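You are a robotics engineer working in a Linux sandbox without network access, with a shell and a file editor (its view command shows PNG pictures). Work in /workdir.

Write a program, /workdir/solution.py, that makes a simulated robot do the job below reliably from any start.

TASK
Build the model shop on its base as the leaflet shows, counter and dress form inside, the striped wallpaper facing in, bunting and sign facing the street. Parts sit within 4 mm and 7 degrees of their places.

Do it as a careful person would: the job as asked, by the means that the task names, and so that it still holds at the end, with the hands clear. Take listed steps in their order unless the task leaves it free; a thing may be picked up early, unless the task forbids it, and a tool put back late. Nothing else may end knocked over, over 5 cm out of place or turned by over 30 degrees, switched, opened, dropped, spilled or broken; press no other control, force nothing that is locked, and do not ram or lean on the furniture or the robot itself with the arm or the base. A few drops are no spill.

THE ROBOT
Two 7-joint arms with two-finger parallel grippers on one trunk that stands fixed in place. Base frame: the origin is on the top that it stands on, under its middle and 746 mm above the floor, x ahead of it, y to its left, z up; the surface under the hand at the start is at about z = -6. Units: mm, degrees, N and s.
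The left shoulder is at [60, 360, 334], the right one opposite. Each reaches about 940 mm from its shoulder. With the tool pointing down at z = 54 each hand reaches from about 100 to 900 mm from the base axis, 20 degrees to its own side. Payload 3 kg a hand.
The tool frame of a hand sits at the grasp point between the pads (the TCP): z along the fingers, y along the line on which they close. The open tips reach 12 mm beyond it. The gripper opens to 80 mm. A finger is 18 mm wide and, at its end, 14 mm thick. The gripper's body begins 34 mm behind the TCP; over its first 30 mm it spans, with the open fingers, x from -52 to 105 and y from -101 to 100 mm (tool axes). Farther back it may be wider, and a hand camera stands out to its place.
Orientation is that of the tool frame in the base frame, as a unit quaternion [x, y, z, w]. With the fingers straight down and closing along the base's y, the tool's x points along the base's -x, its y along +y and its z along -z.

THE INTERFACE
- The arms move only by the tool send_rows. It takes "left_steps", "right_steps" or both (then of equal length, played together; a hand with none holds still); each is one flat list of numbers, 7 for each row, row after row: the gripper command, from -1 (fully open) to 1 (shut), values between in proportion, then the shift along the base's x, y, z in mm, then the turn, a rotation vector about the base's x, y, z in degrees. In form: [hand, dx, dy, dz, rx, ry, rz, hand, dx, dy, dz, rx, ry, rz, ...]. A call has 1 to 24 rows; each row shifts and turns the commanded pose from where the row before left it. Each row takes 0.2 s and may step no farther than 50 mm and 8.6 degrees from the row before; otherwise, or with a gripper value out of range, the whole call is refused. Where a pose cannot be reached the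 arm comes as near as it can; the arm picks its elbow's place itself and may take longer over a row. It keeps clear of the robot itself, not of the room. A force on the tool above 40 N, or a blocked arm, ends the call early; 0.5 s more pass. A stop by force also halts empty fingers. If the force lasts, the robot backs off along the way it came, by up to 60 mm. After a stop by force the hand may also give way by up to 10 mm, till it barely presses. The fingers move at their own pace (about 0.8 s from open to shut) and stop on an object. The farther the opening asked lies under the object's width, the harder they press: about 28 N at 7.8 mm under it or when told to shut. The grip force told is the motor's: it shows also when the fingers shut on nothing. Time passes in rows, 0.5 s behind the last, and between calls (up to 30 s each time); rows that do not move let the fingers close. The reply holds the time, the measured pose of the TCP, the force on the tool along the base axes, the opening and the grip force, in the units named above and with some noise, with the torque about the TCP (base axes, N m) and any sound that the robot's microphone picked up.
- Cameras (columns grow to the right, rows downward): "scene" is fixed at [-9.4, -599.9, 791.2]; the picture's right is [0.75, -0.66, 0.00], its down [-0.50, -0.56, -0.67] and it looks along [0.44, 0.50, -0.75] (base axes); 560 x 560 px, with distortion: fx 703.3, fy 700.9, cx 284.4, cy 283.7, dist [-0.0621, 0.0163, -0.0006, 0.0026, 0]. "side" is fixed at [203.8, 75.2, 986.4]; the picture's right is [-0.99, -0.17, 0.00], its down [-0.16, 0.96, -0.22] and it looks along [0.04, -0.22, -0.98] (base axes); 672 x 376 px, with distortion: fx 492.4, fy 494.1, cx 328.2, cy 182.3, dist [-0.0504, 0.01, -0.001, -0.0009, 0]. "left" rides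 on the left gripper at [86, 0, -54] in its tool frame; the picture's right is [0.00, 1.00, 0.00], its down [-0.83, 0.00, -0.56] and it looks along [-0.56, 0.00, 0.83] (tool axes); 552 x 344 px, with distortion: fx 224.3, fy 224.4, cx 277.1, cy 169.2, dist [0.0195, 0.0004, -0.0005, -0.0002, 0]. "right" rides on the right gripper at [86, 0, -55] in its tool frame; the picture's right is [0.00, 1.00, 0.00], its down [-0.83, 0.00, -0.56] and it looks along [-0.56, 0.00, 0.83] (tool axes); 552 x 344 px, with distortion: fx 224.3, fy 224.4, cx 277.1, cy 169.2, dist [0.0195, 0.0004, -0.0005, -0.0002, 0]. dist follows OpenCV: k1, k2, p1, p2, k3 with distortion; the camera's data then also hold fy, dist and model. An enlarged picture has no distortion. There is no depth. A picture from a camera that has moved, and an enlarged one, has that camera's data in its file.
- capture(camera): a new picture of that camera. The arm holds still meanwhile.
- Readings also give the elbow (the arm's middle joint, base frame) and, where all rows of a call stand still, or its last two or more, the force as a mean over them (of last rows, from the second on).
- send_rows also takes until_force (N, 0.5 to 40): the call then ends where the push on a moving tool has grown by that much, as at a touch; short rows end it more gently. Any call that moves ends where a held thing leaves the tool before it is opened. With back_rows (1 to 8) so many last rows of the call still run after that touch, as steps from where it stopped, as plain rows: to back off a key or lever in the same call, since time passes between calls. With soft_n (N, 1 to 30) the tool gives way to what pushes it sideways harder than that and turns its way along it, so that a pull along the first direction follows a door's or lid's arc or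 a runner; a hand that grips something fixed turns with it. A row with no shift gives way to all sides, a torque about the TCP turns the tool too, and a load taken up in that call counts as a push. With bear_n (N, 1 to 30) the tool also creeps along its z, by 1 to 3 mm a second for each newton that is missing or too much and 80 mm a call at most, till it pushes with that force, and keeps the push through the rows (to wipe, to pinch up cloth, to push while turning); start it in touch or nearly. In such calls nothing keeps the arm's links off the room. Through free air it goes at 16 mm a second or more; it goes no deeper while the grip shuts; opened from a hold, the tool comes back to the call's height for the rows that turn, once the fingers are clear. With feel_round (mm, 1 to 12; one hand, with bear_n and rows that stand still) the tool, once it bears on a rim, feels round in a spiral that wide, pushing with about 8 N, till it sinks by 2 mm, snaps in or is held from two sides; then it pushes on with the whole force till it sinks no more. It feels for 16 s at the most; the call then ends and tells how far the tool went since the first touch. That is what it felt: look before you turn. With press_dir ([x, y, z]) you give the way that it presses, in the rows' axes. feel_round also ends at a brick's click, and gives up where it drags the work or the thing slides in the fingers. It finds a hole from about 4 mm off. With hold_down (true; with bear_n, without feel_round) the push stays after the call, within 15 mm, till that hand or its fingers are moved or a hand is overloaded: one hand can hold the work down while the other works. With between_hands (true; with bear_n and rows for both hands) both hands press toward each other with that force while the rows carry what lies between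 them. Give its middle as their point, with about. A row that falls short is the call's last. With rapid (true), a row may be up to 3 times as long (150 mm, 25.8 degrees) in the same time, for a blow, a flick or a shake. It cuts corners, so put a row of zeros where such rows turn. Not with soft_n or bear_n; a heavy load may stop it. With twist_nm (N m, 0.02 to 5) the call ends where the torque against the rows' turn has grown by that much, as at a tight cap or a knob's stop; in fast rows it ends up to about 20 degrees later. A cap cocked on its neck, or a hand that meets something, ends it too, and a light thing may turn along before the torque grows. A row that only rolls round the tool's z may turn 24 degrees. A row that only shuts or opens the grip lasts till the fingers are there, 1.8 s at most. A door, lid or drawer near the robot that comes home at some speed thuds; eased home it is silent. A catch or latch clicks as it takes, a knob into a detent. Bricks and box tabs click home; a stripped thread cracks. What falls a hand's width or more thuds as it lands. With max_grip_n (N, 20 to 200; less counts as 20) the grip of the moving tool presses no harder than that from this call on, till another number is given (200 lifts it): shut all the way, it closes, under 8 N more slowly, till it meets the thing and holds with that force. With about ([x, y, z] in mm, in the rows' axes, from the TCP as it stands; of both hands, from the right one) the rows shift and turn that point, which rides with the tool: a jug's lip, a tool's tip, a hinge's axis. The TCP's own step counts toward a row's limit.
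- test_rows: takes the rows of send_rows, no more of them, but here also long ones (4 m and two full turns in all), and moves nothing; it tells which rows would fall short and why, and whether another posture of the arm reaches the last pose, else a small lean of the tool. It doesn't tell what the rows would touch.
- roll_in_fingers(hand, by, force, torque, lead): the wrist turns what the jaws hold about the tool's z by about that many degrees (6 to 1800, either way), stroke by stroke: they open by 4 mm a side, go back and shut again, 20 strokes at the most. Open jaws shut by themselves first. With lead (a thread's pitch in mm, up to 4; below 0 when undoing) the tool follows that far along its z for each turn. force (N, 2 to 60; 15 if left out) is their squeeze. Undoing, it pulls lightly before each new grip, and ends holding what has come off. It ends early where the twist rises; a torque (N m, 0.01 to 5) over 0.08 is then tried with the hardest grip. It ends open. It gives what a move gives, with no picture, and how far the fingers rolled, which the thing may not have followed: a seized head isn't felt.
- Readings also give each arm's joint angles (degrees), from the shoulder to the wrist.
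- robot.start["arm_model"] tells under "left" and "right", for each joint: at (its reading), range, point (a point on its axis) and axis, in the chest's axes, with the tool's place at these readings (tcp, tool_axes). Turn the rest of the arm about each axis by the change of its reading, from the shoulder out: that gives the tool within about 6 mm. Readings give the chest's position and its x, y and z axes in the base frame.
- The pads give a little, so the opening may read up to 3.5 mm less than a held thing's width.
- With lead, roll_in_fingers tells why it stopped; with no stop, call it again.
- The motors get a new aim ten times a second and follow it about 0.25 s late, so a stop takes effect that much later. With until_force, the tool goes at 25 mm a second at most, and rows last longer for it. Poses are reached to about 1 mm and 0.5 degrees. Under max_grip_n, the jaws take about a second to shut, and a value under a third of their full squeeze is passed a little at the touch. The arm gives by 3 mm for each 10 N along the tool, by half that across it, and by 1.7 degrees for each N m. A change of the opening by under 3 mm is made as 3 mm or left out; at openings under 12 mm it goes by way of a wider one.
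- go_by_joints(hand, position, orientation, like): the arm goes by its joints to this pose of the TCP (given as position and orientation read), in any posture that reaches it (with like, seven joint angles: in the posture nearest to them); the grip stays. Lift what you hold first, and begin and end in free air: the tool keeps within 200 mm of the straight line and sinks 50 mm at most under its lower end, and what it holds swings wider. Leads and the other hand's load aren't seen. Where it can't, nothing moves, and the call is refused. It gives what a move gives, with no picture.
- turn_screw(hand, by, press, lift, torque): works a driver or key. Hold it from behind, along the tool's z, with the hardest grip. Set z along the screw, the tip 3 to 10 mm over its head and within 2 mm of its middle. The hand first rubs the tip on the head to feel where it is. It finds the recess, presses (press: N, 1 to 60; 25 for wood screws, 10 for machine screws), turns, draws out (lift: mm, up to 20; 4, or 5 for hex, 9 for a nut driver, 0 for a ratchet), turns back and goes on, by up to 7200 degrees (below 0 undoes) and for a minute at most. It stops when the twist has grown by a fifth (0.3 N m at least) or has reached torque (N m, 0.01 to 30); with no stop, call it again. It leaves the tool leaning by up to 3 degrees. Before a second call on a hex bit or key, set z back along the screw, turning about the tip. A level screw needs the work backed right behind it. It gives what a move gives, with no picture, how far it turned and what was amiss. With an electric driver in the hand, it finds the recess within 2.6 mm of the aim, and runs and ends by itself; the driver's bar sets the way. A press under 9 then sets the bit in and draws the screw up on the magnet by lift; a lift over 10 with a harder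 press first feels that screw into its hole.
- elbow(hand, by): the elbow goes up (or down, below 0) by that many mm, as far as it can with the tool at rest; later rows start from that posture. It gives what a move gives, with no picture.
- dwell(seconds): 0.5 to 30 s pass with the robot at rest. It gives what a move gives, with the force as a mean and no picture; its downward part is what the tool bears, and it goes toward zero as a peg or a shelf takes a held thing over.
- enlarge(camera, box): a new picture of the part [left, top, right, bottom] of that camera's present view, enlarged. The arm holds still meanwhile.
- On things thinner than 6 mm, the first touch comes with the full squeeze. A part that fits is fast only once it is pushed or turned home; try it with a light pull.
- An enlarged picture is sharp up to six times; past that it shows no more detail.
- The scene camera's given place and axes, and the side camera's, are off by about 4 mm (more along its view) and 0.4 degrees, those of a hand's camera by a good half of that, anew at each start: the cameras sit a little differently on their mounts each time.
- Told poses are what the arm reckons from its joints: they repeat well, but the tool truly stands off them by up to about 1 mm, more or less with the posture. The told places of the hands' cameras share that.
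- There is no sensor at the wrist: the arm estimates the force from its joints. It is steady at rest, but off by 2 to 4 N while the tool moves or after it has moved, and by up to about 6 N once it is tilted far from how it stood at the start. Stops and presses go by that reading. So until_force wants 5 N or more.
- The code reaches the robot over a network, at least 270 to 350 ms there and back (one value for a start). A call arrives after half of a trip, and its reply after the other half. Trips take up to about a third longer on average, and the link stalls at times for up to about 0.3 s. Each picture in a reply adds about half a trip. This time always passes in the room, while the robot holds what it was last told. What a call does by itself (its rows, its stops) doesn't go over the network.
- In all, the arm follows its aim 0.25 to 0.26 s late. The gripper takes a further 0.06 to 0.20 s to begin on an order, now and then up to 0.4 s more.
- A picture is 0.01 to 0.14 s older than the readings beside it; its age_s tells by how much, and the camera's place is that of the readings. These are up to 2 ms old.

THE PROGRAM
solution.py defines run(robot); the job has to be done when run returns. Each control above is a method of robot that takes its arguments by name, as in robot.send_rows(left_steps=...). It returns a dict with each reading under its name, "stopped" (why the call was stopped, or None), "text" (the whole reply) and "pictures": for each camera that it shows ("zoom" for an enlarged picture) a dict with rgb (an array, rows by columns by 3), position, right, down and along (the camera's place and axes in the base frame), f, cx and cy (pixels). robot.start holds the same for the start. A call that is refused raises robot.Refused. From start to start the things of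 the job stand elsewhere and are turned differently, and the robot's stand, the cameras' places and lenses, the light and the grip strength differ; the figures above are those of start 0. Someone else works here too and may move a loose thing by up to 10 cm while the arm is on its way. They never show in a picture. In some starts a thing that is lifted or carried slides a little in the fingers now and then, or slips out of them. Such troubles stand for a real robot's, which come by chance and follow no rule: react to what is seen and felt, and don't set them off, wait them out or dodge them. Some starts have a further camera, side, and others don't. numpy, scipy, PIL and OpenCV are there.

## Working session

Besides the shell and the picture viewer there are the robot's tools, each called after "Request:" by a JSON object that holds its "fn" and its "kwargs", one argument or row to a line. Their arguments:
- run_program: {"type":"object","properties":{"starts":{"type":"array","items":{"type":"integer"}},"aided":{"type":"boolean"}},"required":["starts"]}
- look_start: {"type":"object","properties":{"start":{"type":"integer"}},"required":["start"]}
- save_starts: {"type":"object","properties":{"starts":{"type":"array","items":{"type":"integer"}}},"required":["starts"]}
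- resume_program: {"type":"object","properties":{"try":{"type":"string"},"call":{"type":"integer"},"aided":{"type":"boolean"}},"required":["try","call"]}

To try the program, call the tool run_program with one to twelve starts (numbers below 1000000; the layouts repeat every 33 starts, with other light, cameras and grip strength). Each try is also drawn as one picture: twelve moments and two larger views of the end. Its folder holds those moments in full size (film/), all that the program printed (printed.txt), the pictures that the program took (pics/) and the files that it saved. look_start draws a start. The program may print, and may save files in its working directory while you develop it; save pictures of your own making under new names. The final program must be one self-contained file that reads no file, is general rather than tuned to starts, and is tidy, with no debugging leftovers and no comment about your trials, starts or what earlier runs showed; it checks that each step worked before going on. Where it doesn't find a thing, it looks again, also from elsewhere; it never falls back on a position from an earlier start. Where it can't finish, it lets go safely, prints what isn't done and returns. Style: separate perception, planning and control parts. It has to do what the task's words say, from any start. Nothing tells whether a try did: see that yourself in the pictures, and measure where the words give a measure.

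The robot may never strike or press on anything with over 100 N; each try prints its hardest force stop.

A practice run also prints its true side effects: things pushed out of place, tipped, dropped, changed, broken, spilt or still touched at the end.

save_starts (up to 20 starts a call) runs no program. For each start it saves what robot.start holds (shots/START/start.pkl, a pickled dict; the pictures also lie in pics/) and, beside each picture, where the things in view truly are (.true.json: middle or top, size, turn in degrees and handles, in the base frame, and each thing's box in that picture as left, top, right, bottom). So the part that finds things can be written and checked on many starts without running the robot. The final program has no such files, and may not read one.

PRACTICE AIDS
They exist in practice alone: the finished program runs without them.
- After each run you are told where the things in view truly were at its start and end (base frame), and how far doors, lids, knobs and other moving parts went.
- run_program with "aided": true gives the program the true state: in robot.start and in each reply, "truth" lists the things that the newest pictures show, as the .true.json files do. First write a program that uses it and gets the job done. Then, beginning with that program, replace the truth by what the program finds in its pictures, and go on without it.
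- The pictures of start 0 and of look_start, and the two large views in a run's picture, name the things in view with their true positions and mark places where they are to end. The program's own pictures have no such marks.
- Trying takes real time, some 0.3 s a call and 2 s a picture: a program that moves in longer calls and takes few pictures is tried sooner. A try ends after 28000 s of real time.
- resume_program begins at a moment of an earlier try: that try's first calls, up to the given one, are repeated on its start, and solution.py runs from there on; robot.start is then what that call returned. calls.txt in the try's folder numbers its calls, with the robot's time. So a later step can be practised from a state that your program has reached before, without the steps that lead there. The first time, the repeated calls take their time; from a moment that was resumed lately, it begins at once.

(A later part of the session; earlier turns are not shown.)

```bash
cd /workdir && cat dev/src/40_kin.py dev/src/45_space.py dev/src/50_plan.py
```

```text
# =============================================================================
# Planning: the arms
# =============================================================================

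MIRROR = np.diag([1.0, -1.0, 1.0, 1.0])
LINKS = [pose(x=a, rx=twist) @ pose(z=d) for a, d, twist in [
    (0, 334, 0), (0, 0, -90), (0, 316, 90), (82.5, 0, 90), (-82.5, 384, -90), (0, 0, 90), (88, 0, 90)]]
FLANGE_TO_TCP = pose(z=207, rz=180)
PEDESTAL = np.array([60.0, -360.0, 0.0])
JOINT_SIGN = np.array([1, 1, 1, -1, 1, -1, 1])
JOINT_ZERO = np.array([0, 0, 0, 0, 0, 180, 0])
JOINT_LOW = np.array([-164, -99, -164, 6, -164, -33, -209])
JOINT_HIGH = np.array([164, 99, 164, 174, 164, 179, 119])

# Balls (x, y, z, radius) that cover each link; 8 is the hand, in the tool frame.
LINK_BALLS = {
    0: [(0, 0, 30, 58), (0, 0, 105, 60), (-80, 0, 45, 70)],
    1: [(0, -75, 0, 55), (0, -30, 0, 58), (0, 0, -120, 60), (0, 0, -170, 57), (0, -25, -65, 58)],
    2: [(0, 0, 30, 58), (0, 0, 75, 55), (0, -120, 0, 60), (0, -170, 0, 58), (0, -65, 25, 58)],
    3: [(0, 0, -60, 55), (0, 0, -100, 58), (82, 60, 0, 52), (82, 20, 0, 54), (40, 30, -35, 55)],
    4: [(0, 0, 20, 54), (0, 0, 60, 52), (-82, 95, 0, 58), (-82, 60, 0, 55), (-40, 35, 30, 55)],
    5: [(0, 35, 0, 50), (0, 80, 0, 48), (0, 0, -220, 56), (0, 35, -175, 46), (0, 70, -135, 34),
        (0, 85, -95, 34), (0, 90, -50, 38)],
    6: [(0, 0, 5, 48), (45, 10, 0, 48), (88, 35, 0, 46), (88, -10, 0, 46)],
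    8: [(0, 0, -130, 46), (0, -55, -122, 30), (0, 55, -122, 30), (86, 0, -56, 24), (55, 0, -75, 12),
        (-36, 0, -67, 24), (0, 0, -8, 14)] + [(0, y, z, 25) for y in (-77, -38, 0, 38, 77) for z in (-55, -80)],
}
BALL_LINK = np.array([link for link, balls in LINK_BALLS.items() for _ in balls])
BALL_PLACE = np.array([[*ball[:3], 1] for balls in LINK_BALLS.values() for ball in balls], float)
BALL_RADIUS = np.array([ball[3] for balls in LINK_BALLS.values() for ball in balls], float)
# The mast between the arms, which leans back.
POST_BALLS = np.array([(-0.3 * (z - 100), 0, z, 32) for z in range(185, 900, 45)], float)
# The zones round the feet of the arms and of the mast, out of which the robot keeps its hands.
KEEP_OFF = np.array([(60, y, z, radius) for y in (-360, 360)
                     for z, radius in ((25, 95), (65, 103), (95, 103), (125, 103), (165, 90), (210, 78))]
                    + [(0, 0, z, radius) for z, radius in ((15, 50), (50, 42), (80, 40), (110, 40), (145, 32))], float)


def link_frames(hand, joints):
    """Frames 0 to 7 and the tool frame, for any array of postures."""
    angles = np.radians(JOINT_SIGN * np.asarray(joints, float) + JOINT_ZERO)
    T = np.broadcast_to(pose(*PEDESTAL), angles.shape[:-1] + (4, 4))
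    frames = [T]
    for k, link in enumerate(LINKS):
        spin = np.zeros(T.shape)
        spin[..., 0, 0] = spin[..., 1, 1] = np.cos(angles[..., k])
        spin[..., 1, 0] = np.sin(angles[..., k])
        spin[..., 0, 1] = -spin[..., 1, 0]
        spin[..., 2, 2] = spin[..., 3, 3] = 1
        T = T @ link @ spin
        frames.append(T)
    frames = np.stack(frames + [T @ FLANGE_TO_TCP], -3)
    return MIRROR @ frames if hand == "left" else frames


def tool_pose(hand, joints):
    T = link_frames(hand, joints)[..., 8, :, :]
    return T @ MIRROR if hand == "left" else T


def arm_balls(hand, joints):
    return dot(link_frames(hand, joints)[..., BALL_LINK, :3, :], BALL_PLACE[:, None, :])


def postures(hand, T, wrist_angles=np.arange(-204.0, 119.0, 6.0)):
    """All postures within the joint limits that put the tool at T, one row each."""
    flange = (MIRROR @ T @ MIRROR if hand == "left" else T) @ inverse(FLANGE_TO_TCP)
    q7, bend, flip = (g.ravel() for g in np.meshgrid(np.radians(wrist_angles), [1, -1], [1, -1]))
    c7, s7 = np.cos(q7)[:, None], np.sin(q7)[:, None]
    x6, y6 = c7 * flange[:3, 0] - s7 * flange[:3, 1], -flange[:3, 2]
    reach = flange[:3, 3] - 88 * x6 - PEDESTAL - 334 * UP
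    upper, fore = np.hypot(316, 82.5), np.hypot(384, 82.5)
    with np.errstate(invalid="ignore", divide="ignore"):
        q4 = (-np.arctan2(82.5, 316) - np.arctan2(82.5, 384)
              - np.arccos((dot(reach, reach) - upper ** 2 - fore ** 2) / (2 * upper * fore)))
        c4, s4 = np.cos(q4)[:, None], np.sin(q4)[:, None]
        across, along = 316 * s4 + 82.5 * c4 - 82.5, 316 * c4 - 82.5 * s4 + 384
        u, v = dot(reach, x6), reach @ y6
        q6 = np.arctan2(u, v) + bend * np.arccos(along[:, 0] / np.hypot(u, v))
        c6, s6 = np.cos(q6)[:, None], np.sin(q6)[:, None]
        z5, x5 = s6 * x6 + c6 * y6, c6 * x6 - s6 * y6
        x4 = (reach - along * z5) / across
        q5 = np.arctan2(-dot(x5, np.cross(x4, z5)), dot(x5, x4))
        z3, x3 = s4 * x4 + c4 * z5, c4 * x4 - s4 * z5
        q1, q2 = np.arctan2(flip * z3[:, 1], flip * z3[:, 0]), flip * np.arccos(np.clip(z3[:, 2], -1, 1))
        x2 = np.stack([np.cos(q2) * np.cos(q1), np.cos(q2) * np.sin(q1), -np.sin(q2)], -1)
        q3 = np.arctan2(np.cos(q1) * x3[:, 1] - np.sin(q1) * x3[:, 0], dot(x3, x2))
        joints = (np.degrees(np.stack([q1, q2, q3, q4, q5, q6, q7], -1)) - JOINT_ZERO) * JOINT_SIGN
        joints[:, 5] = wrap(joints[:, 5] - 73) + 73
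        return joints[((joints > JOINT_LOW) & (joints < JOINT_HIGH)).all(1)]

# =============================================================================
# Planning: free space
# =============================================================================

OTHER = {"left": "right", "right": "left"}
CAMERA_TILT = 34.2
CAMERA_IN_TOOL = np.array([86.0, 0.0, -54.5])
HAND_BODY = (Boxes.spanning((-21, 21, -95, 95, -45, -34), (-21, 21, -102, 102, -112, -45), (-45, 45, -45, 45, -150, -100),
                            (-52, -20, -17, 17, -84, -46), (20, 80, -8, 8, -100, -68))
             + Boxes.spanning((-13, 13, -17, 17, -26, 0)).moved(pose(*CAMERA_IN_TOOL, ry=-CAMERA_TILT) @ pose(x=-1, z=1)))
MOVING_BALLS = (BALL_LINK >= 2) & (BALL_LINK <= 6)
EASY_POSTURE = np.array([0.0, 0.0, 0.0, 120.0, 0.0, 60.0, -45.0])
JOINT_WEIGHT = np.array([1.5, 2.0, 1.2, 1.2, 0.7, 0.7, 0.3])
# Postures in which an arm waits, turned away from the work, while the other one moves.
RESTS = {"left": np.array([[0, -38, 0, 142, 0, 76, -45]], float),
         "right": np.array([[-41, -28, -19, 138, -9, 69, -9], [-79, -25, 0, 137, 0, 68, -35],
                            [0, -45, -50, 136, -33, 79, 12]], float)}


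def hand_boxes(opening, spare=0.0):
    """The hand in its tool frame; the fingers also cover the spare opening."""
    inner, outer = opening / 2, (opening + spare) / 2
    fingers = [(-half, half, side * inner, side * (outer + thick), z0, z1) for side in (-1, 1)
               for half, thick, z0, z1 in ((9.2, 14.5, -7, 10), (7, 14.5, 9, 12.3), (10.5, 21, -19, -7),
                                           (10.5, 27, -35, -19))]
    return Boxes.spanning(*fingers) + HAND_BODY


def tool_frame(heading, lean=0.0):
    """The fingers point down and then lean toward the heading, which is where the camera looks."""
    return pose(rz=heading) @ pose(ry=180 - lean)


def strain(joints):
    """How awkward postures are: far from the easy one, or near the end of a joint's travel."""
    room = np.minimum(joints - JOINT_LOW - (0, 0, 0, 25, 0, 0, 0), JOINT_HIGH - (0, 0, 0, -8, 0, 25, 0) - joints)
    return ((np.maximum(25 - room, 0) / 10) ** 2).sum(-1) + (((joints - EASY_POSTURE) / 100) ** 2) @ JOINT_WEIGHT / 2


def travel(a, b):
    return norm((np.asarray(a) - b) * JOINT_WEIGHT)


def ball_gap(centres, radii, others, other_radii):
    squares = dot(centres, centres)[..., None] + dot(others, others)[..., None, :] - 2 * centres @ others.swapaxes(-1, -2)
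    return (np.sqrt(np.maximum(squares, 0)) - radii[:, None] - other_radii).min((-1, -2))


def tool_gap(obstacles, tool, T):
    """Distance from the blocks of a tool to the obstacles, for any array of its poses."""
    poses = T[..., None, :, :] @ tool.poses
    halves = np.broadcast_to(tool.halves, poses.shape[:-2] + (3,))
    return obstacles.gaps(poses.reshape(-1, 4, 4), halves.reshape(-1, 3)).reshape(poses.shape[:-2]).min(-1)


def seen_from(T, points):
    return (points - T[..., None, :3, 3]) @ T[..., :3, :3]


def keep_off_gap(tool, T):
    return (tool.distances(seen_from(T, KEEP_OFF[:, :3])).min(-1) - KEEP_OFF[:, 3]).min(-1)


class Space:
    """The free space of one arm while the other stands still. bare and load are blocks in the tool frame."""

    def __init__(self, hand, obstacles, other_joints, bare, load=None):
        self.hand, self.obstacles, self.bare, self.load = hand, obstacles, bare, load
        self.other = arm_balls(OTHER[hand], other_joints)

    def arm_gap(self, joints):
        """Room that postures leave beyond the margins to the robot itself and to the things."""
        balls = arm_balls(self.hand, joints)
        outer, inner = BALL_LINK >= 5, (BALL_LINK == 1) | (BALL_LINK == 2)
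        free, links = balls[..., BALL_LINK >= 2, :], balls[..., MOVING_BALLS, :]
        radii = BALL_RADIUS[BALL_LINK >= 2]
        return np.min([
            ball_gap(balls[..., outer, :], BALL_RADIUS[outer], balls[..., inner, :], BALL_RADIUS[inner]) - 22,
            ball_gap(free, radii, self.other[BALL_LINK > 0], BALL_RADIUS[BALL_LINK > 0]) - 24,
            ball_gap(free, radii, POST_BALLS[:, :3], POST_BALLS[:, 3]) - 12,
            3 * keep_off_gap(self.bare, tool_pose(self.hand, joints)),
            (self.obstacles.distances(links).min(-1) - BALL_RADIUS[MOVING_BALLS]).min(-1) - 25], 0)

    def gap(self, joints, margin=25.0):
        T = tool_pose(self.hand, joints)
        gaps = [self.arm_gap(joints), tool_gap(self.obstacles, self.bare, T) - margin]
        if self.load:
            robot = np.concatenate([self.other, POST_BALLS[:, :3]])
            radii = np.concatenate([BALL_RADIUS, POST_BALLS[:, 3]])
            gaps += [(self.load.distances(seen_from(T, robot))[..., 0] - radii).min(-1) - margin,
                     tool_gap(self.obstacles + COLUMNS, self.load, T) - margin]
        return np.min(gaps, 0)

    def best_posture(self, poses, near=None):
        """(cost, posture at the first pose) to run through the poses in straight lines, or None."""
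        chain = first = postures(self.hand, poses[0])
        costs = np.zeros(len(first))
        for T in poses:
            if not len(first):
                return None
            options = postures(self.hand, T)
            if not len(options):
                return None
            steps = travel(chain[:, None], options)
            chain = options[steps.argmin(1)]
            costs = np.maximum(costs, strain(chain))
            keep = (steps.min(1) < 75) & (costs < 9)
            first, chain, costs = first[keep], chain[keep], costs[keep]
            gaps = self.arm_gap(chain)
            costs = np.maximum(costs, strain(chain) + (np.maximum(25 - gaps, 0) / 15) ** 2)
            first, chain, costs = first[gaps > 0], chain[gaps > 0], costs[gaps > 0]
        if not len(first):
            return None
        if near is not None:
            costs = costs + travel(first, near) / 500
        return costs.min(), first[costs.argmin()]

    def route(self, start, goal, seed=0):
        """Postures that lead from start to goal in straight joint moves, or None."""
        least = min(0.0, self.gap(np.array([start, goal])).min() - 1)

        def passes(a, b):
            return self.gap(np.linspace(a, b, int(travel(a, b) / 4) + 2)).min() >= least

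        if passes(start, goal):
            return [goal]
        random = np.random.default_rng(seed)
        reached = [[], []]
        for spread in (15, 25, 40, 40, 60, 60):
            vias = start + random.uniform(size=(150, 1)) * (goal - start) + random.normal(0, spread, (150, 7))
            vias = np.clip(vias, JOINT_LOW + 25, JOINT_HIGH - 15)
            vias = vias[(self.gap(vias) > 10) & (tool_pose(self.hand, vias)[:, 0, 3] > -50)]
            for via in vias[np.argsort(travel(vias, start) + travel(vias, goal))][:25]:
                ends = [passes(start, via), passes(via, goal)]
                if all(ends):
                    return [via, goal]
                if any(ends):
                    reached[ends.index(True)].append(via)
        for a, b in sorted(itertools.product(*reached), key=lambda pair: travel(*pair))[:100]:
            if passes(a, b):
                return [a, b, goal]
        return None


# =============================================================================
# Planning: grasps
# =============================================================================

LEANS = (0, 12, -12, 22, -22, 30, -30, 40, -40, 50, -50, 58, -58)
PICK_SPARE = 14.0
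RELEASE_SPARE = 8.0
EASY = 2.5
PAD_MIDDLE = 4.0


@dataclass
class Access:
    """A way straight down to a tool pose: the other arm's rest, and the posture above."""
    cost: float
    hand: str
    rest: np.ndarray
    above: np.ndarray


@dataclass
class Plan:
    """How a part gets from where it is to its goal. grip is the tool's pose in the part's frame."""
    cost: float
    grip: np.ndarray
    width: float
    turn: float
    pick: Access
    place: Access


@dataclass
class Slide:
    """A thing's way over the table, and the loose parts that stand in it."""
    thing: Thing
    way: np.ndarray
    blockers: list


def grips(part, lean):
    """(price, tool pose in the part's frame, width) of the ways to take a part from above."""
    tips = 4.3 * np.cos(np.radians(lean)) + 5 * abs(np.sin(np.radians(lean))) + 4.5
    for (x, z, direction, width), side in itertools.product(part.holds, (-90, 90)):
        height = max(z * part.scale, part.entry * part.scale + tips + 2)
        grip = pose(x * part.scale, 0, height) @ tool_frame(direction + side, lean) @ pose(z=-PAD_MIDDLE)
        if tool_gap(part.box(), HAND_BODY, grip) > 4:
            yield (lean / 22) ** 2 + abs(x) / 25 + (width > 30) * 0.5, grip, width * part.scale


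def view_pose(target, heading, lean, distance):
    """The tool's pose at which its camera looks at the target."""
    frame = tool_frame(heading, lean)
    camera = frame @ pose(*CAMERA_IN_TOOL, ry=-CAMERA_TILT)
    return shifted(frame, target - camera[:3, 3] - distance * camera[:3, 2])


class Planner:
    def __init__(self, world):
        self.world = world

    def view(self, hand, target, heading, lean, distance, other_joints, near, swing=45):
        """The posture that comes nearest to this view of the target, or None."""
        space = Space(hand, self.world.clutter() + self.world.floor(), other_joints, hand_boxes(80))
        best = (np.inf, None)
        changes = itertools.product(np.arange(-swing, swing + 1, 22.5), (0, -17, 17, -34), (0, 50, 110))
        for price, change in sorted((abs(c[0]) / 40 + abs(c[1]) / 15 + c[2] / 60, c) for c in changes):
            if price + 1 > best[0]:
                break
            T = view_pose(target, *np.add((heading, lean, distance), change))
            found = tool_gap(space.obstacles, space.bare, T) > 30 and space.best_posture([T], near)
            if found and found[0] + price < best[0]:
                best = found[0] + price, found[1]
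        return best[1]

    def lift(self, foot):
        """The shift that takes a part from this pose to above everything near it, and away from the arms' feet."""
        height = max(50.0, self.world.table + 115 * self.world.base.scale + 20 - foot[2, 3])
        away = min((foot[:3, 3] - KEEP_OFF[:, :3]) * (1, 1, 0), key=norm)
        slants = norm(away) < 190 and foot[2, 3] < self.world.table + 3
        return height * (UP + 0.4 * slants * unit(away))

    def access(self, hand, poses, tool, lift, clutter, floor, most=np.inf):
        """The best way down to the first of the tool poses, on through them and up again, or None."""
        poses = np.reshape(poses, (-1, 4, 4))
        path = [shifted(poses[0], up) for up in np.linspace(lift, 0, 7)] + list(poses[1:])
        fingers, body = tool[:8], tool[8:]
        if keep_off_gap(tool, poses).min() < 0 or tool_gap(floor + clutter, tool, poses).min() < 1.2:
            return None
        clearance = min(tool_gap(clutter, body, np.array(path)).min(), 3 * tool_gap(clutter, fingers, np.array(path)).min())
        price, best = (max(11 - clearance, 0) / 5) ** 2, None
        path = [path[0], path[4], *poses] + [shifted(poses[-1], lift)] * (len(poses) > 1)
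        for k, rest in enumerate(RESTS[OTHER[hand]]):
            if clearance < 2.5 or price + 0.5 * k + 0.8 > (best.cost if best else most):
                break
            found = Space(hand, clutter + floor, rest, tool).best_posture(path)
            if found and (best is None or found[0] + price + 0.5 * k < best.cost):
                best = Access(found[0] + price + 0.5 * k, hand, rest, found[1])
        return best

    def surroundings(self, part):
        return self.world.clutter([part] + [self.world.things[part.support]] * part.shape.round), self.world.floor()

    def plans(self, part, goal, turns):
        """Ways to carry the part to the goal, turned by one of the turns; the best first."""
        around, known, plans = self.surroundings(part), {}, []

        def access(hand, foot, grip, width, spare):
            key = (hand, spare, round(width), *((foot @ grip)[:3].round(2) + 0.0).ravel())
            if key not in known:
                known[key] = self.access(hand, foot @ grip, hand_boxes(width, spare), self.lift(foot), *around)
            return known[key]

        for lean in LEANS:
            for (price, grip, width), hand in itertools.product(grips(part, lean), OTHER):
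                if len(plans) > 2 and min(plan.cost for plan in plans) < price + 1.5:
                    continue
                pick = access(hand, part.pose, grip, width, PICK_SPARE)
                options = [Plan(price + pick.cost + place.cost + travel(pick.above, place.above) / 400,
                                grip, width, turn, pick, place) for turn in turns
                           if pick and (place := access(hand, goal @ pose(rz=turn), grip, width, RELEASE_SPARE))]
                plans += sorted(options, key=lambda plan: plan.cost)[:1]
        return sorted(plans, key=lambda plan: plan.cost)

    def reach_cost(self, part, foot, enough, most):
        """How awkward it is to hold the part at this pose; exact only between enough and most."""
        around, spare = self.surroundings(part), PICK_SPARE if foot is part.pose else RELEASE_SPARE
        for lean in LEANS:
            if most > max(enough, (lean / 22) ** 2):
                for (price, grip, width), hand in itertools.product(grips(part, lean), OTHER):
                    found = most > enough and self.access(hand, foot @ grip, hand_boxes(width, spare),
                                                          self.lift(foot), *around, most - price)
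                    most = min(most, price + found.cost) if found else most
        return most

    def hemmed_in(self):
        """The loose parts that would be hard to take up once the shop has grown."""
        world, hemmed = self.world.imagined(), []
        for part, original in zip(world.parts, self.world.parts):
            if part.loose and not part.racked:
                later = Planner(world).reach_cost(part, part.pose, 8, 20)
                if later > 8 and self.reach_cost(original, original.pose, 0, 20) < later - 2:
                    hemmed.append(original)
            part.pose = world.seat(part) @ pose(rz=part.turns[0])
        return hemmed

    def awkwardness(self, base_pose, most, aside=()):
        """How awkward the seats would be, all told, with the base at this pose and some parts set aside."""
        world = self.world.imagined()
        world.base.pose = base_pose
        steps, total = [], 0.0
        for part, original in zip(world.parts, self.world.parts):
            steps.append((part, None if original in aside else part.pose))
            part.pose = world.seat(part) @ pose(rz=part.turns[0])
        for part, before in reversed(steps):
            if total < most and not part.placed:
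                seat, part.pose = part.pose, before
                cost = Planner(world).reach_cost(part, seat, EASY, EASY + min(12, most - total))
                total += max(cost - EASY, 0) * (1.5 if part.racked else 1)
        return total

    def slides(self, thing, moves):
        """For each move (x, y, turn), the way with the fewest loose parts in it, or None."""
        world = self.world
        loose = [part for part in world.parts if part is not thing and part.loose and not part.racked]
        fixed = world.clutter([thing, *loose, *world.riders(thing)]) + world.boards(thing) + COLUMNS
        room = min(8.0, tool_gap(fixed, thing.box(), thing.pose) - 0.5)
        share = np.linspace(0, 1, 11)
        for x, y, turn in moves:
            options = []
            for gone, turned in ((share, share), (np.minimum(2 * share, 1), np.maximum(2 * share - 1, 0))):
                way = np.array([thing.pose @ pose(x * a, y * a, rz=turn * b) for a, b in zip(gone, turned)])
                if tool_gap(fixed, thing.box(), way).min() > room:
                    gaps = [tool_gap(part.box().moved(part.pose), thing.box(), way) for part in loose]
                    options.append(Slide(thing, way, [part for part, gap in zip(loose, gaps)
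                                                      if gap.min() < min(10, gap[0] - 0.5)]))
            yield min(options, key=lambda slide: len(slide.blockers), default=None)

    def base_slide(self, handle):
        """A slide of the base, by a part seated in it, that brings the seats into easy reach; None if it needs none."""
        world, base = self.world, self.world.base
        best, most = None, self.awkwardness(base.pose, 40) - 1
        steps = np.arange(-200, 201, 25)
        moves = np.array(list(itertools.product(steps, steps, range(-120, 121, 15))))
        ends = np.array([base.pose @ pose(x, y, rz=turn) for x, y, turn in moves])
        elbow_room = (ends @ np.transpose([(-78, -190, 90, 1), (-18, -190, 90, 1), (60, -110, 60, 1),
                                           (-90, 50, 60, 1), (90, 50, 60, 1)]))[:, :3].swapaxes(1, 2)
        crowding = (np.maximum(180 - COLUMNS.distances(elbow_room).min(-1), 0) ** 2
                    + 2 * np.maximum(90 - world.backdrop.distances(elbow_room).min(-1), 0) ** 2).sum(1) / 6000
        effort = norm(moves) / 150 + np.maximum(norm(ends[:, :2, 3] - WORK_MIDDLE) - 150, 0) / 40
        order = np.argsort(crowding + effort)
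        order = order[tool_gap(world.boards(base) + world.backdrop + COLUMNS, base.box(), ends[order]) > 3][:500]
        options = [(k, slide, effort[k] + 0.8 * len(slide.blockers))
                   for k, slide in zip(order, self.slides(base, moves[order])) if slide] if most > 2.5 else []
        tried = []
        for k, slide, price in sorted(options, key=lambda option: crowding[option[0]] + option[2]):
            if len(tried) < 25 and price + 1.5 < most and all(norm(moves[k] - other) > 38 for other in tried):
                tried.append(moves[k])
                cost = price + self.awkwardness(ends[k], most - price, slide.blockers)
                if cost < most - 0.2 and self.pulls(slide, handle):
                    best, most = slide, cost
        return best

    def roof_slide(self, roof):
        """A slide that takes the roof to where a hand can get round it, or None."""
        start = roof.pose
        moves = sorted(itertools.product(range(-90, 91, 30), range(-100, 101, 25), [0]), key=norm)[1:]
        slides = [slide for slide in self.slides(roof, moves) if slide]
        for slide in sorted(slides, key=lambda s: len(s.blockers) + norm((s.way[-1] - start)[:3, 3]) / 60):
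            world = self.world.imagined()
            for part in slide.blockers:
                world.things[part.name].pose = None
            moved = world.things[roof.name]
            moved.pose = slide.way[-3]
            if Planner(world).plans(moved, world.seat(moved), moved.turns) and self.pulls(slide):
                return slide
        return None

    def pulls(self, slide, handle=None):
        """Plans that draw a thing along by a handle, or else with the finger tips on its top; the best first."""
        part, plans = handle or slide.thing, []
        clutter = self.world.clutter([part, *slide.blockers, *self.world.riders(slide.thing)])
        way = slide.way @ inverse(slide.way[0]) @ part.pose
        for lean in LEANS[:7]:
            presses = [((lean / 15) ** 2, pose(z=part.shape.top * part.scale + 13) @ tool_frame(heading, lean), 0)
                       for heading in range(0, 360, 30)]
            for (price, grip, width), hand in itertools.product(grips(part, lean) if handle else presses, OTHER):
                found = self.access(hand, way @ grip, hand_boxes(width, PICK_SPARE), self.lift(part.pose),
                                    clutter, self.world.floor())
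                if found:
                    plans.append(Plan(price + found.cost, grip, width, 0, found, found))
            if len(plans) > 2:
                break
        return sorted(plans, key=lambda plan: plan.cost)

    def set_aside(self, part, keep_free=Boxes.spanning()):
        """(plan, spot) of ways to stand the part where the hands have room round it; the best first."""
        world = self.world
        spots = np.array([(x, y, world.table + 10) for x in range(130, 540, 15) for y in range(-480, 300, 15)])
        shop = Boxes.spanning((-85, 85, -50, 55, 0, 110)).moved(world.base.pose)
        tall = (world.clutter([part]) + COLUMNS + shop).distances(spots + 45 * UP).min(1)
        low = (world.clutter([part]) + world.boards() + ROBOT_FEET + keep_free).distances(spots).min(1)
        low -= norm(part.shape.half) * part.scale
        merit = np.minimum(tall, 130) + np.minimum(low, 110) - norm(spots[:, :2] - WORK_MIDDLE) / 6
        chosen, ways = [], []
        for k in np.argsort(-merit):
            if low[k] > 12 and len(chosen) < (2 if ways else 6) and all(norm(spots[k] - other) > 70 for other in chosen):
                chosen.append(spots[k])
                spot = pose(*spots[k, :2], world.table, rz=yaw_of(part.pose))
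                ways += [(plan, spot) for plan in self.plans(part, spot, range(0, 360, 30))[:3]]
        return sorted(ways, key=lambda way: way[0].cost)
```

```bash
cd /workdir && cat dev/src/60_rig.py dev/src/65_motion.py dev/src/70_eyes.py dev/src/75_hands.py; echo ------; cat dev/mk.py dev/env.py dev/ed.py dev/tw.py dev/e_build.py dev/feas.py dev/feas.sh dev/lg.sh
```

```text
# =============================================================================
# Control
# =============================================================================

class Trouble(Exception):
    """A step did not go as planned."""


class Rig:
    """The robot's controls, in poses and postures. aim is the pose that each hand was last told."""

    def __init__(self, robot):
        self.robot, self.reply = robot, robot.start
        self.aim = {hand: self.pose(hand) for hand in OTHER}
        self.opening = {hand: 80.0 for hand in OTHER}
        self.mount = {hand: np.zeros(6) for hand in OTHER}
        self.lens = {hand: Picture(robot.start["pictures"][hand], hand, 80.0, self.mount[hand]) for hand in OTHER}
        self.camera_in_tool = {hand: inverse(self.aim[hand]) @ self.lens[hand].told for hand in OTHER}

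    def pose(self, hand):
        T = pose(*self.reply[hand + "_position"])
        T[:3, :3] = Rotation.from_quat(self.reply[hand + "_orientation"]).as_matrix()
        return T

    def joints(self, hand):
        return np.array(self.reply[hand + "_joint angles"])

    def width(self, hand):
        return self.reply[hand + "_width"]

    def force(self, hand):
        return np.array(self.reply[hand + "_contact_force"])

    def steps(self, hand, rows):
        return {hand + "_steps": [float(value) for row in rows for value in (1 - self.opening[hand] / 40, *row)]}

    def change_to(self, hand, T):
        return np.r_[(T - self.aim[hand])[:3, 3], turn_between(self.aim[hand], T)]

    def move(self, hand, T, step=30.0, touch=None):
        """Go straight to T in rows of this length; with touch, stop at that force. Tells whether it was stopped."""
        start, change = self.aim[hand], self.change_to(hand, T)
        count = int(max(norm(change[:3]) / step, norm(change[3:]) / min(8, step / 2))) + 1
        for done in range(0, count, 24):
            rows = self.steps(hand, [change / count] * min(24, count - done))
            self.reply = self.robot.send_rows(**rows, **({"until_force": touch} if touch else {}))
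            if self.reply["stopped"]:
                now = self.pose(hand)
                gone = change * (np.r_[(now - start)[:3, 3], turn_between(start, now)] @ change) / (change @ change + 1e-9)
                on_line = pose(*(start[:3, 3] + gone[:3]), *gone[3:]) @ shifted(start, -start[:3, 3])
                self.aim[hand] = on_line if "row's line" in self.reply["stopped"] else now
                return True
        self.aim[hand] = T if norm((T - self.pose(hand))[:3, 3]) < 6 else self.pose(hand)
        return False

    def feel(self, hand, width, force):
        """Bear down and feel round for the hole."""
        self.reply = self.robot.send_rows(**self.steps(hand, np.zeros((3, 6))), bear_n=force, feel_round=width,
                                          press_dir=[0, 0, -1])
        self.aim[hand] = shifted(self.aim[hand], (self.pose(hand) - self.aim[hand])[:3, 3])
        note("felt", [l for l in self.reply["text"].split("\n") if not l.startswith(("left", "right", "chest", "time", "truth"))])  #DBG

    def reaches(self, hand, T):
        return "fall short" not in self.robot.test_rows(**self.steps(hand, [self.change_to(hand, T) / 6] * 6))["text"]

    def set_opening(self, hand, opening, force=None):
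        self.opening[hand] = float(np.clip(opening, 0, 80))
        self.reply = self.robot.send_rows(**self.steps(hand, np.zeros((3, 6))), **({"max_grip_n": force} if force else {}))
        return self.width(hand)

    def go(self, hand, joints):
        """One move by the joints; tells whether the arm got there."""
        T = tool_pose(hand, joints)
        try:
            self.reply = self.robot.go_by_joints(
                hand=hand, position=T[:3, 3].tolist(), like=joints.tolist(),
                orientation=Rotation.from_matrix(T[:3, :3]).as_quat().tolist())
        except self.robot.Refused:
            return False
        self.aim[hand] = self.pose(hand) if self.reply["stopped"] else T
        return not self.reply["stopped"]

    def enlarge(self, hand, box):
        reply = self.robot.enlarge(camera=hand, box=[int(round(edge)) for edge in box])
        picture = Picture(reply["pictures"]["zoom"], hand, self.width(hand), self.mount[hand])
        picture.tool = picture.told @ inverse(self.camera_in_tool[hand])
        return picture

    def look(self, hand, points=None, most=5.0):
        """A picture of the hand's camera, enlarged round the points by this factor at most."""
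        lens = self.lens[hand]
        if points is None:
            return self.enlarge(hand, (0, 0, *lens.size))
        pixels = lens.pixels(apply(inverse(self.pose(hand) @ self.camera_in_tool[hand]), points))
        low, high = np.clip([pixels.min(0), pixels.max(0)], 0, lens.size)
        half = lens.size / 2 * np.clip(((high - low + 10) / lens.size).max(), 1 / most, 1)
        middle = np.clip((low + high) / 2, half, lens.size - half)
        return self.enlarge(hand, (*(middle - half), *(middle + half)))


class Mover:
    """Moves the arms through the free space of the world."""

    def __init__(self, rig, world):
        self.rig, self.world = rig, world
        self.held = {hand: None for hand in OTHER}

    def space(self, hand):
        part, obstacles = self.held[hand], self.world.clutter(self.held.values()) + self.world.floor()
        return Space(hand, obstacles, self.rig.joints(OTHER[hand]), hand_boxes(self.rig.width(hand)),
                     part and part.box().moved(part.in_hand))

    def go(self, hand, goal):
        """Take the arm to a posture along a free route."""
        for attempt in range(4):
            start = self.rig.joints(hand)
            if np.abs(start - goal).max() < 1:
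                return
            route = self.space(hand).route(start, goal, attempt)
            if route is None:
                continue
            hops = []
            for a, b in zip([start] + route, route):
                count = int(travel(a, b) * (attempt + 1) / 110) + 1
                hops += list(np.linspace(a, b, count + 1)[1:])
            if all(self.rig.go(hand, hop) for hop in hops):
                return
        raise Trouble(f"no free way for the {hand} arm")

    def rise(self, hand, z):
        now = self.rig.aim[hand]
        if now[2, 3] < z:
            self.rig.move(hand, shifted(now, (z - now[2, 3]) * UP))


class Lost(Trouble):
    """A thing is not where it was believed to be."""

    def __init__(self, thing):
        super().__init__(f"the {thing.name} is not where it was")
        self.thing = thing


CALIBRATION_VIEWS = [(-135, -30, 170), (-90, 0, 290), (-20, -30, 300), (20, 5, 190), (90, -30, 170), (135, 0, 220)]


class Eyes:
    """Takes pictures with the hands' cameras and keeps the world up to date."""

    def __init__(self, rig, world, planner, mover):
        self.rig, self.world, self.planner, self.mover = rig, world, planner, mover
        self.calibrated = set()

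    def aim(self, hand, target, *view):
        """Point a hand's camera at the target; tells whether it could."""
        rig = self.rig
        posture = self.planner.view(hand, target, *view, rig.joints(OTHER[hand]), rig.joints(hand))
        if posture is None:
            return False
        try:
            self.mover.go(hand, posture)
        except Trouble:
            return False
        return True

    def calibrate(self, hand):
        world, base = self.world, self.world.base
        if hand in self.calibrated:
            return
        self.mover.go(OTHER[hand], RESTS[OTHER[hand]][0])
        pictures = [self.rig.look(hand, base.corners()) for view in CALIBRATION_VIEWS
                    if self.aim(hand, base.pose[:3, 3], *view)]
        fit = fit_mount(base, pictures, 0.003 if self.calibrated else 0.03)
        note("calibrated", hand, fit.share, base.scale, self.rig.mount[hand])  #DBG
        if fit.share < 0.8:
            raise Lost(base)
        world.set_scale(base.scale)
        world.table = base.at(z=-BASE_HEIGHT)[2, 3]
        self.calibrated.add(hand)

    def locate(self, thing, pictures, sigmas, least=0.4, **options):
        """Correct a thing's pose by the pictures."""
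        before = thing.pose
        fit = fit_pose(thing, pictures, sigmas, self.world.blockers(thing), **options)
        shot(thing, pictures[-1], self.world.blockers(thing), fit)  #DBG
        if fit.share < least:
            thing.pose = before
            raise Lost(thing)
        self.world.follow(thing, before)
        return fit


GRIP_FORCE = 20.0
TOUCH = 8.0
WIDE = (5, 3, 2, 1.2, 0.7, 0.5)


class Hands:
    """Takes parts up and seats them."""

    def __init__(self, rig, world, mover, eyes):
        self.rig, self.world, self.mover, self.eyes = rig, world, mover, eyes

    def arrive(self, hand, rest, posture):
        if np.abs(self.rig.joints(OTHER[hand]) - rest).max() > 15:
            try:
                self.mover.go(OTHER[hand], rest)
            except Trouble:
                self.mover.go(hand, RESTS[hand][0])
                self.mover.go(OTHER[hand], rest)
        self.mover.go(hand, posture)

    def pick(self, part, plan):
        rig, hand = self.rig, plan.hand
        rig.set_opening(hand, plan.width + 14)
        self.arrive(hand, *plan.pick)
        above, pictures = rig.pose(hand), []
        sigmas = (3, 3, 1, 0, 0, 0 if part.shape.round else 3)
        for height in (None, 40, 0):
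            if height is not None:
                if rig.move(hand, shifted(part.pose @ plan.grip, height * UP), touch=None if height else TOUCH):
                    raise Lost(part)
            pictures.append(rig.look(hand, part.corners(6)))
            self.eyes.locate(part, pictures[-2:], sigmas, reaches=WIDE[len(pictures) - 1:])
        rig.move(hand, part.pose @ plan.grip, step=2)
        width = rig.set_opening(hand, 0, GRIP_FORCE)
        note("shut", width, plan.width, rig.force(hand))  #DBG
        if not -4.5 < width - plan.width < 2:
            raise Lost(part)
        part.in_hand, part.racked = inverse(rig.pose(hand)) @ part.pose, None
        self.mover.held[hand] = part
        rig.move(hand, shifted(rig.aim[hand], 12 * UP), step=4)
        self.mover.rise(hand, above[2, 3])

    def check_hold(self, hand, part, picture, reaches=WIDE):
        """See how the part sits in the fingers."""
        if self.rig.width(hand) < 1.5:
            raise Lost(part)
        part.pose = picture.tool @ part.in_hand
        self.eyes.locate(part, [picture], (1.5, 0.4, 0.4, 0.3, 2, 0 if part.shape.round else 0.5), frame=picture.tool, reaches=reaches)
        part.in_hand = inverse(picture.tool) @ part.pose

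    def sight(self, hand, part, reaches):
        rig, world = self.rig, self.world
        support = world.things[part.support]
        part.pose = rig.pose(hand) @ part.in_hand
        close = rig.look(hand, part.corners(8))
        self.check_hold(hand, part, close, reaches)
        if support.shape.round:
            pictures = [close, rig.look(hand, world.base.corners())]
            self.eyes.locate(world.base, pictures, (2, 2, 1, 0.15, 0.15, 1), reaches=reaches)
        else:
            pictures = [close, rig.look(hand, support.corners())]
            self.eyes.locate(support, pictures, (2, 2, 1, 0.15, 0.15, 1), reaches=reaches, least=0 if part.name == "roof" else 0.4)

    def seat(self, part, plan):
        rig, world, hand = self.rig, self.world, plan.hand
        self.arrive(hand, *plan.place)
        above = rig.pose(hand)

        def tool_at(height, aside=0.0):
            foot = world.seat(part) @ pose(y=aside, rz=plan.turn)
            return shifted(foot, height * UP) @ inverse(part.in_hand)

        entry = part.entry * part.scale
        self.sight(hand, part, WIDE)
        aside = -3.0 * (part.name in ("left wall", "right wall", "window", "gate"))
        rig.move(hand, tool_at(above[2, 3] - tool_at(0)[2, 3], aside))
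        if rig.move(hand, tool_at(entry + 5, aside), touch=TOUCH):
            raise Trouble("blocked")
        for attempt in range(3):
            self.sight(hand, part, WIDE[2:])
            off = np.r_[unit(np.random.normal(size=2)), 0] * 1.3 * (attempt == 0)
            rig.move(hand, shifted(tool_at(entry + 3), off), step=2)
            free = rig.force(hand)
            rig.move(hand, shifted(tool_at(-3), off), step=1.2, touch=TOUCH)
            miss = (inverse(world.seat(part)) @ rig.pose(hand) @ part.in_hand)[:3, 3]
            note("pushed", miss, rig.force(hand) - free, rig.reply["stopped"])  #DBG
            if miss[2] > 2.5:
                rig.feel(hand, 4, 8)
                miss = (inverse(world.seat(part)) @ rig.pose(hand) @ part.in_hand)[:3, 3]
                note("after feel", miss, rig.force(hand) - free)  #DBG
            if miss[2] < 2.5:
                break
            rig.move(hand, tool_at(entry + 5), step=3)
        self.sight(hand, part, WIDE[2:])  #DBG
        note("before release", (inverse(world.seat(part)) @ part.pose)[:3, 3])  #DBG
        HOOK(self, part, hand)  #DBG
        rig.set_opening(hand, plan.width + 8)
        part.pose, part.placed = world.seat(part) @ pose(rz=plan.turn), True
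        self.mover.held[hand] = part.in_hand = None
        rig.move(hand, shifted(rig.aim[hand], 35 * UP), step=7)
        self.eyes.locate(part, [rig.look(hand, part.corners(8))], (0.5, 0.5, 1, 2, 2, 0 if part.shape.round else 1), least=0)
        self.mover.rise(hand, above[2, 3])


------
# python3 dev/mk.py exp.py  -> solution.py = src + tw + exp
import sys;sys.path.insert(0,'/workdir/dev')
from lib import source
s=source()
for f in sys.argv[1:]: s+='\n'+open(f).read()
compile(s,'s','exec');open('/workdir/solution.py','w').write(s)
import sys,time,pickle,glob,os;sys.path.insert(0,'/workdir/dev')
from lib import source
from truths import truth
exec(source());exec(open('/workdir/dev/tw.py').read())
np.set_printoptions(suppress=True,linewidth=150,precision=2)
if os.path.exists("/workdir/tmp/m.png"): os.remove("/workdir/tmp/m.png")
def sv(im,n='m'): cv2.imwrite(f'/workdir/tmp/{n}.png',np.ascontiguousarray(im[...,::-1]))
def tile(ims,cols):
    h=max(i.shape[0] for i in ims);w=max(i.shape[1] for i in ims);o=np.zeros((h*((len(ims)+cols-1)//cols),w*cols,3),np.uint8)
    for k,i in enumerate(ims): o[k//cols*h:k//cols*h+i.shape[0],k%cols*w:k%cols*w+i.shape[1]]=i
    return o
def sub(f,*pairs):
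    import glob
    f=glob.glob('/workdir/dev/'+(f if f.endswith('.py') else 'src/'+f+'*.py'))[0];s=open(f).read()
    for a,b in zip(pairs[::2],pairs[1::2]):
        assert a in s,(f,a);s=s.replace(a,b)
    open(f,'w').write(s)
def between(f,a,b,new):
    import glob
    f=glob.glob('/workdir/dev/'+(f if f.endswith('.py') else 'src/'+f+'*.py'))[0];s=open(f).read()
    i=s.index(a);j=len(s) if b is None else s.index(b,i);open(f,'w').write(s[:i]+new+s[j:])
# development only: fill a World from the truth
def fill_world(W,T,leaf_x=None):
    by={}
    for t in T: by.setdefault(t['name'],[]).append(t)
    b=by['shop base'][0]; s=b['size'][0]/190; W.set_scale(s); W.table=b['foot_top_z'][0]
    P=lambda t,z=None: pose(t['centre'][0],t['centre'][1],W.table if z is None else z,rz=t['yaw'])
    W.base.pose=P(b,W.table+14*s)
    lw=by['long shop wall'][0]; W.rack.pose=P(lw,W.table+14*s)@pose(0,-90*s,0)
    for n,m in {'stand':'dress form stand','counter':'shop counter','roof':'shop roof','chimney':'chimney','dress form':'dress form'}.items():
        if m in by: W.things[n].pose=P(by[m][0])
    for n,t in zip(['left pot','middle pot'],by.get('rose pot',[])): W.things[n].pose=P(t)
    for p in W.parts:
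        if p.racked: p.pose=W.rack.at(*p.racked,-(HOLE_DEPTH if p.shape.round else TAB))
    l=by.get('shop leaflet')
    if l:
        l=l[0]; F=pose(l['centre'][0],l['centre'][1],W.table,rz=l['yaw']+90)@pose(-l['size'][1]/2)
    else: F=pose(leaf_x,-200,W.table)
    W.backdrop=Boxes.spanning((0,200,-1500,1500,-30,305)).moved(F@pose(ry=31))+backdrop([])
import pickle
def keep(name,p,png=True):
    if png: cv2.imwrite(name+'.png',p.rgb[::-1,::-1,::-1])
    pickle.dump({k:v for k,v in p.__dict__.items() if k in('hand','tool','opening','mount','rgb','focal','centre','size','told')},open(name+'.pkl','wb'))
def fetch(f):
    p=Picture.__new__(Picture);p.__dict__.update(pickle.load(open(f,'rb')));return p
def say(rig,h,tag=''):
    r=rig.reply;print(tag,'t',r['time'],h,r[h+'_position'],'F',r[h+'_contact_force'],'T',r[h+'_wrist_torque'],'w',r[h+'_width'],r[h+'_gripper_force'],r['stopped'],[l for l in r['text'].split('\n') if not l.startswith(('left_','right_','chest','time','left joints','right joints','truth'))])
def draw(things,p,blockers=None,gain=.7,k=1,reach=None):
    im=(255*(p.rgb/255)**gain).astype(np.uint8)
    if k!=1: im=cv2.resize(im,None,fx=k,fy=k,interpolation=cv2.INTER_CUBIC)
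    for t in things:
        e=visible_edges(t,p,blockers)
        if not len(e): continue
        u,n,d=normals_in_picture(t,p,e);f,_,w,_=match_edges(t,p,e,.5)
        good=w*(np.abs(dot(f-u,n))/d<2.5*np.hypot(.11,.4/d))
        for a,g in zip(u,good): cv2.circle(im,tuple(int(round(x)) for x in ((a+.5)*k-.5)*16),int(1.1*16),(0,255,0) if g>.5 else (0,255,255) if g>0 else (255,0,0),-1,cv2.LINE_AA,4)
    return im[::-1,::-1]
class Spy:
    """logs refusals and gathers the truth"""
    def __init__(s,robot): s.r=robot;s.seen={};s.start=robot.start;s.Refused=robot.Refused;s.last={};s.note(robot.start)
    def note(s,r):
        for t in r.get('truth',[]): s.seen[t['name'],tuple(t['centre'])]=t
        if r.get('truth'): s.last=LOG['truth']=r['truth']
    def __getattr__(s,k):
        f=getattr(s.r,k)
        def g(**a):
            try: r=f(**a)
            except s.Refused as e: note('REFUSED',k,{x:np.round(v,1).tolist() if isinstance(v,list) else v for x,v in a.items()},e);raise
            if k in('enlarge','capture'): s.note(r)
            LOG['t']=r.get('time',LOG['t'])
            if k in('send_rows','go_by_joints'):
                x=[l for l in r['text'].split('\n') if l and not l.startswith(('left_','right_','chest','time','left joints','right joints','truth'))]
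                if r['stopped'] or any('ound' in l for l in x): note('  REPLY',k,[l[:36] if 'as much as was asked' in l else l for l in x])
            if k=='go_by_joints':
                e=np.abs(np.array(r[a['hand']+'_joint angles'])-a['like']).max()
                if e>6 or r['stopped']: note('GO off',e,r['stopped'],np.round(a['like']),r[a['hand']+'_joint angles'])
            if k=='send_rows' and 'out of reach' in r['text']: note('SHORT',[l for l in r['text'].split('\n') if 'out of reach' in l])
            return r
        return g
np.set_printoptions(suppress=True,precision=2,linewidth=200)
LOG={'n':0,'t':0,'f':None,'pics':True}
def note(*a):
    if LOG['f'] is None: LOG['f']=open('log.txt','w')
    print(f"{LOG['t']:6.0f}",*[round(float(x),3) if isinstance(x,(float,np.floating)) else x for x in a],file=LOG['f'],flush=True)
def shot(thing,p,blockers,fit):
    LOG['n']+=1;name=f"{LOG['n']:03d}_{thing.name.replace(' ','_')}"
    note('  fit',name,f'{fit.share:.2f}/{fit.count}',fit.values,'true-est',truth_miss(thing,p),'+-',fit.doubt)
    d={k:v for k,v in p.__dict__.items() if k in('hand','tool','opening','mount','focal','centre','size','told')}
    if not hasattr(p,'file'): p.file=name+'.jpg';cv2.imwrite(p.file,p.rgb[::-1,::-1,::-1],[cv2.IMWRITE_JPEG_QUALITY,96,cv2.IMWRITE_JPEG_SAMPLING_FACTOR,cv2.IMWRITE_JPEG_SAMPLING_FACTOR_444])
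    pickle.dump((name,p.file,d,thing.name,thing.pose,thing.scale,None if blockers is None else (blockers.poses,blockers.halves)),open('shots.pkl','ab'))
def shots(run):
    f=open(run+'/shots.pkl','rb');out={};W=World()
    while True:
        try: name,file,d,n,P,s,b=pickle.load(f)
        except EOFError: return out
        p=Picture.__new__(Picture);p.__dict__.update(d);p.rgb=np.ascontiguousarray(cv2.imread(run+'/'+file)[::-1,::-1,::-1]);p.file=file
        import copy;t=copy.copy(W.things[n]);t.pose=P;t.scale=s;out[int(name[:3])]=(t,p,None if b is None else Boxes(*b))

NAMES={'stand':'dress form stand','counter':'shop counter','roof':'shop roof','chimney':'chimney','dress form':'dress form','base':'shop base','rack':'wall rack','long wall':'long shop wall','left wall':'short shop wall','right wall':'short shop wall','window':'window panel','gate':'gate panel','sign':'shop sign','lamp':'street lamp','left pot':'rose pot','middle pot':'rose pot'}
def truth_miss(thing,p):
    c=thing.at(z=(thing.shape.top+thing.shape.bottom)/2)[:3,3];T=[t for t in LOG.get('truth',[]) if t['name']==NAMES[thing.name]]
    if not T: return ''
    t=min(T,key=lambda t:norm(t['centre']-c));d=(t['centre']-c)
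    return f"{d.round(1)} tilt {t['tilt']}"+(f" !!! tool {(d@p.tool[:3,:3]).round(1)}" if norm(d)>3 else '')
def HOOK(*a): pass
def run(robot):
    robot=Spy(robot);rig=Rig(robot);W=World();P=Planner(W);M=Mover(rig,W);E=Eyes(rig,W,P,M);H=Hands(rig,W,M,E)
    fill_world(W,robot.start['truth'],560)
    for h in OTHER: M.rise(h,380)
    M.go('right',RESTS['right'][0])
    for h in OTHER: E.calibrate(h)
    for part in W.parts:
        for attempt in range(3):
            plan=P.plans(part,W.seat(part),part.turns)[0];h=plan.hand
            note('====',part.name,h,plan.cost,'lean',np.degrees(np.arcsin(-plan.grip[2,0])))
            try:
                H.pick(part,plan);H.seat(part,plan);break
            except Trouble as e:
                print(part.name,e);note('TROUBLE',e)
                rig.set_opening(h,plan.width+14);M.held[h]=None;M.rise(h,330);robot.seen.clear();rig.look(h);robot.capture(camera='side')
                V=World();fill_world(V,list(robot.seen.values()),560);part.pose=V.things[part.name].pose
                if part.name not in('dress form','counter','stand'): return
import os;os.environ['OMP_NUM_THREADS']=os.environ['OPENBLAS_NUM_THREADS']='1'
exec(open('/workdir/dev/env.py').read())
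L=lambda q:f"{q.pick.hand[0]}{np.degrees(np.arcsin(-q.grip[2,0])):.0f}/{q.pick.cost:.1f}+{q.place.cost:.1f}"
def aside(p,*a):
    w=P.set_aside(p,*a)
    if w: p.pose=w[0][1]@pose(rz=w[0][0].turn);out.append(f'aside({p.name} {L(w[0][0])})')
    else: out.append(f'NOASIDE({p.name})')
    return bool(w)
def slide(r):
    t=r.thing
    for b in r.blockers: aside(b,Boxes(r.way@t.box().poses,np.repeat(t.box().halves,len(r.way),0)))
    B=t.pose;t.pose=r.way[-1];W.follow(t,B);out.append(f'slide {t.name}{(t.pose-B)[:2,3].round()}{turn_between(B,t.pose)[2]:.0f}')
for s in map(int,sys.argv[1:]):
    T=truth(s);W=World();fill_world(W,T,max([t['centre'][0] for t in T if t['name']!='shop leaflet'])+65);P=Planner(W);t0=time.time();out=[]
    for p in W.parts:
        if p.pose is None: p.pose=W.seat(p);continue
        pl=P.plans(p,W.seat(p),p.turns)
        if (not pl or pl[0].cost>9) and not p.racked:
            if not aside(p) and p.name=='roof' and (r:=P.roof_slide(p)): slide(r)
            pl=P.plans(p,W.seat(p),p.turns)
        if pl:
            if pl[0].cost>6: out.append(f"{p.name}:{L(pl[0])}")
        else: out.append(f"{p.name.upper()}:NONE(seat {P.reach_cost(p,W.seat(p)@pose(rz=p.turns[0]),0,20):.1f})")
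        p.pose=W.seat(p)@pose(rz=p.turns[0]);p.placed=True;p.racked=None
        if p.name=='counter':
            out.append(f'[{P.awkwardness(W.base.pose,40):.1f}]');t1=time.time();r=P.base_slide(p)
            if r: slide(r);out.append(f'->{P.awkwardness(W.base.pose,40):.1f} {time.time()-t1:.0f}s')
            for b in P.hemmed_in(): out.append('hem');aside(b)
    print(s,f'{time.time()-t0:.0f}s',' '.join(out),flush=True)
cd /workdir;(python3 dev/feas.py $(seq 0 2 32) > tmp/f0.txt 2>&1 & python3 dev/feas.py $(seq 1 2 32) > tmp/f1.txt 2>&1; wait); sort -n tmp/f0.txt tmp/f1.txt
#!/bin/bash
# brief log: only odd fits
awk '!/ fit /{print substr($0,1,190);next} {split($4,a,"/"); if (a[1]<0.6 || /!!!/) {sub(/\+-.*/,"");print}}' /workdir/runs/$1*/log.txt | sed 's/stopped in row \([0-9]*\).*as much as.*/stop \1/' | grep -v 'REPLY send_rows ..stopped in row[^,]*$'
```

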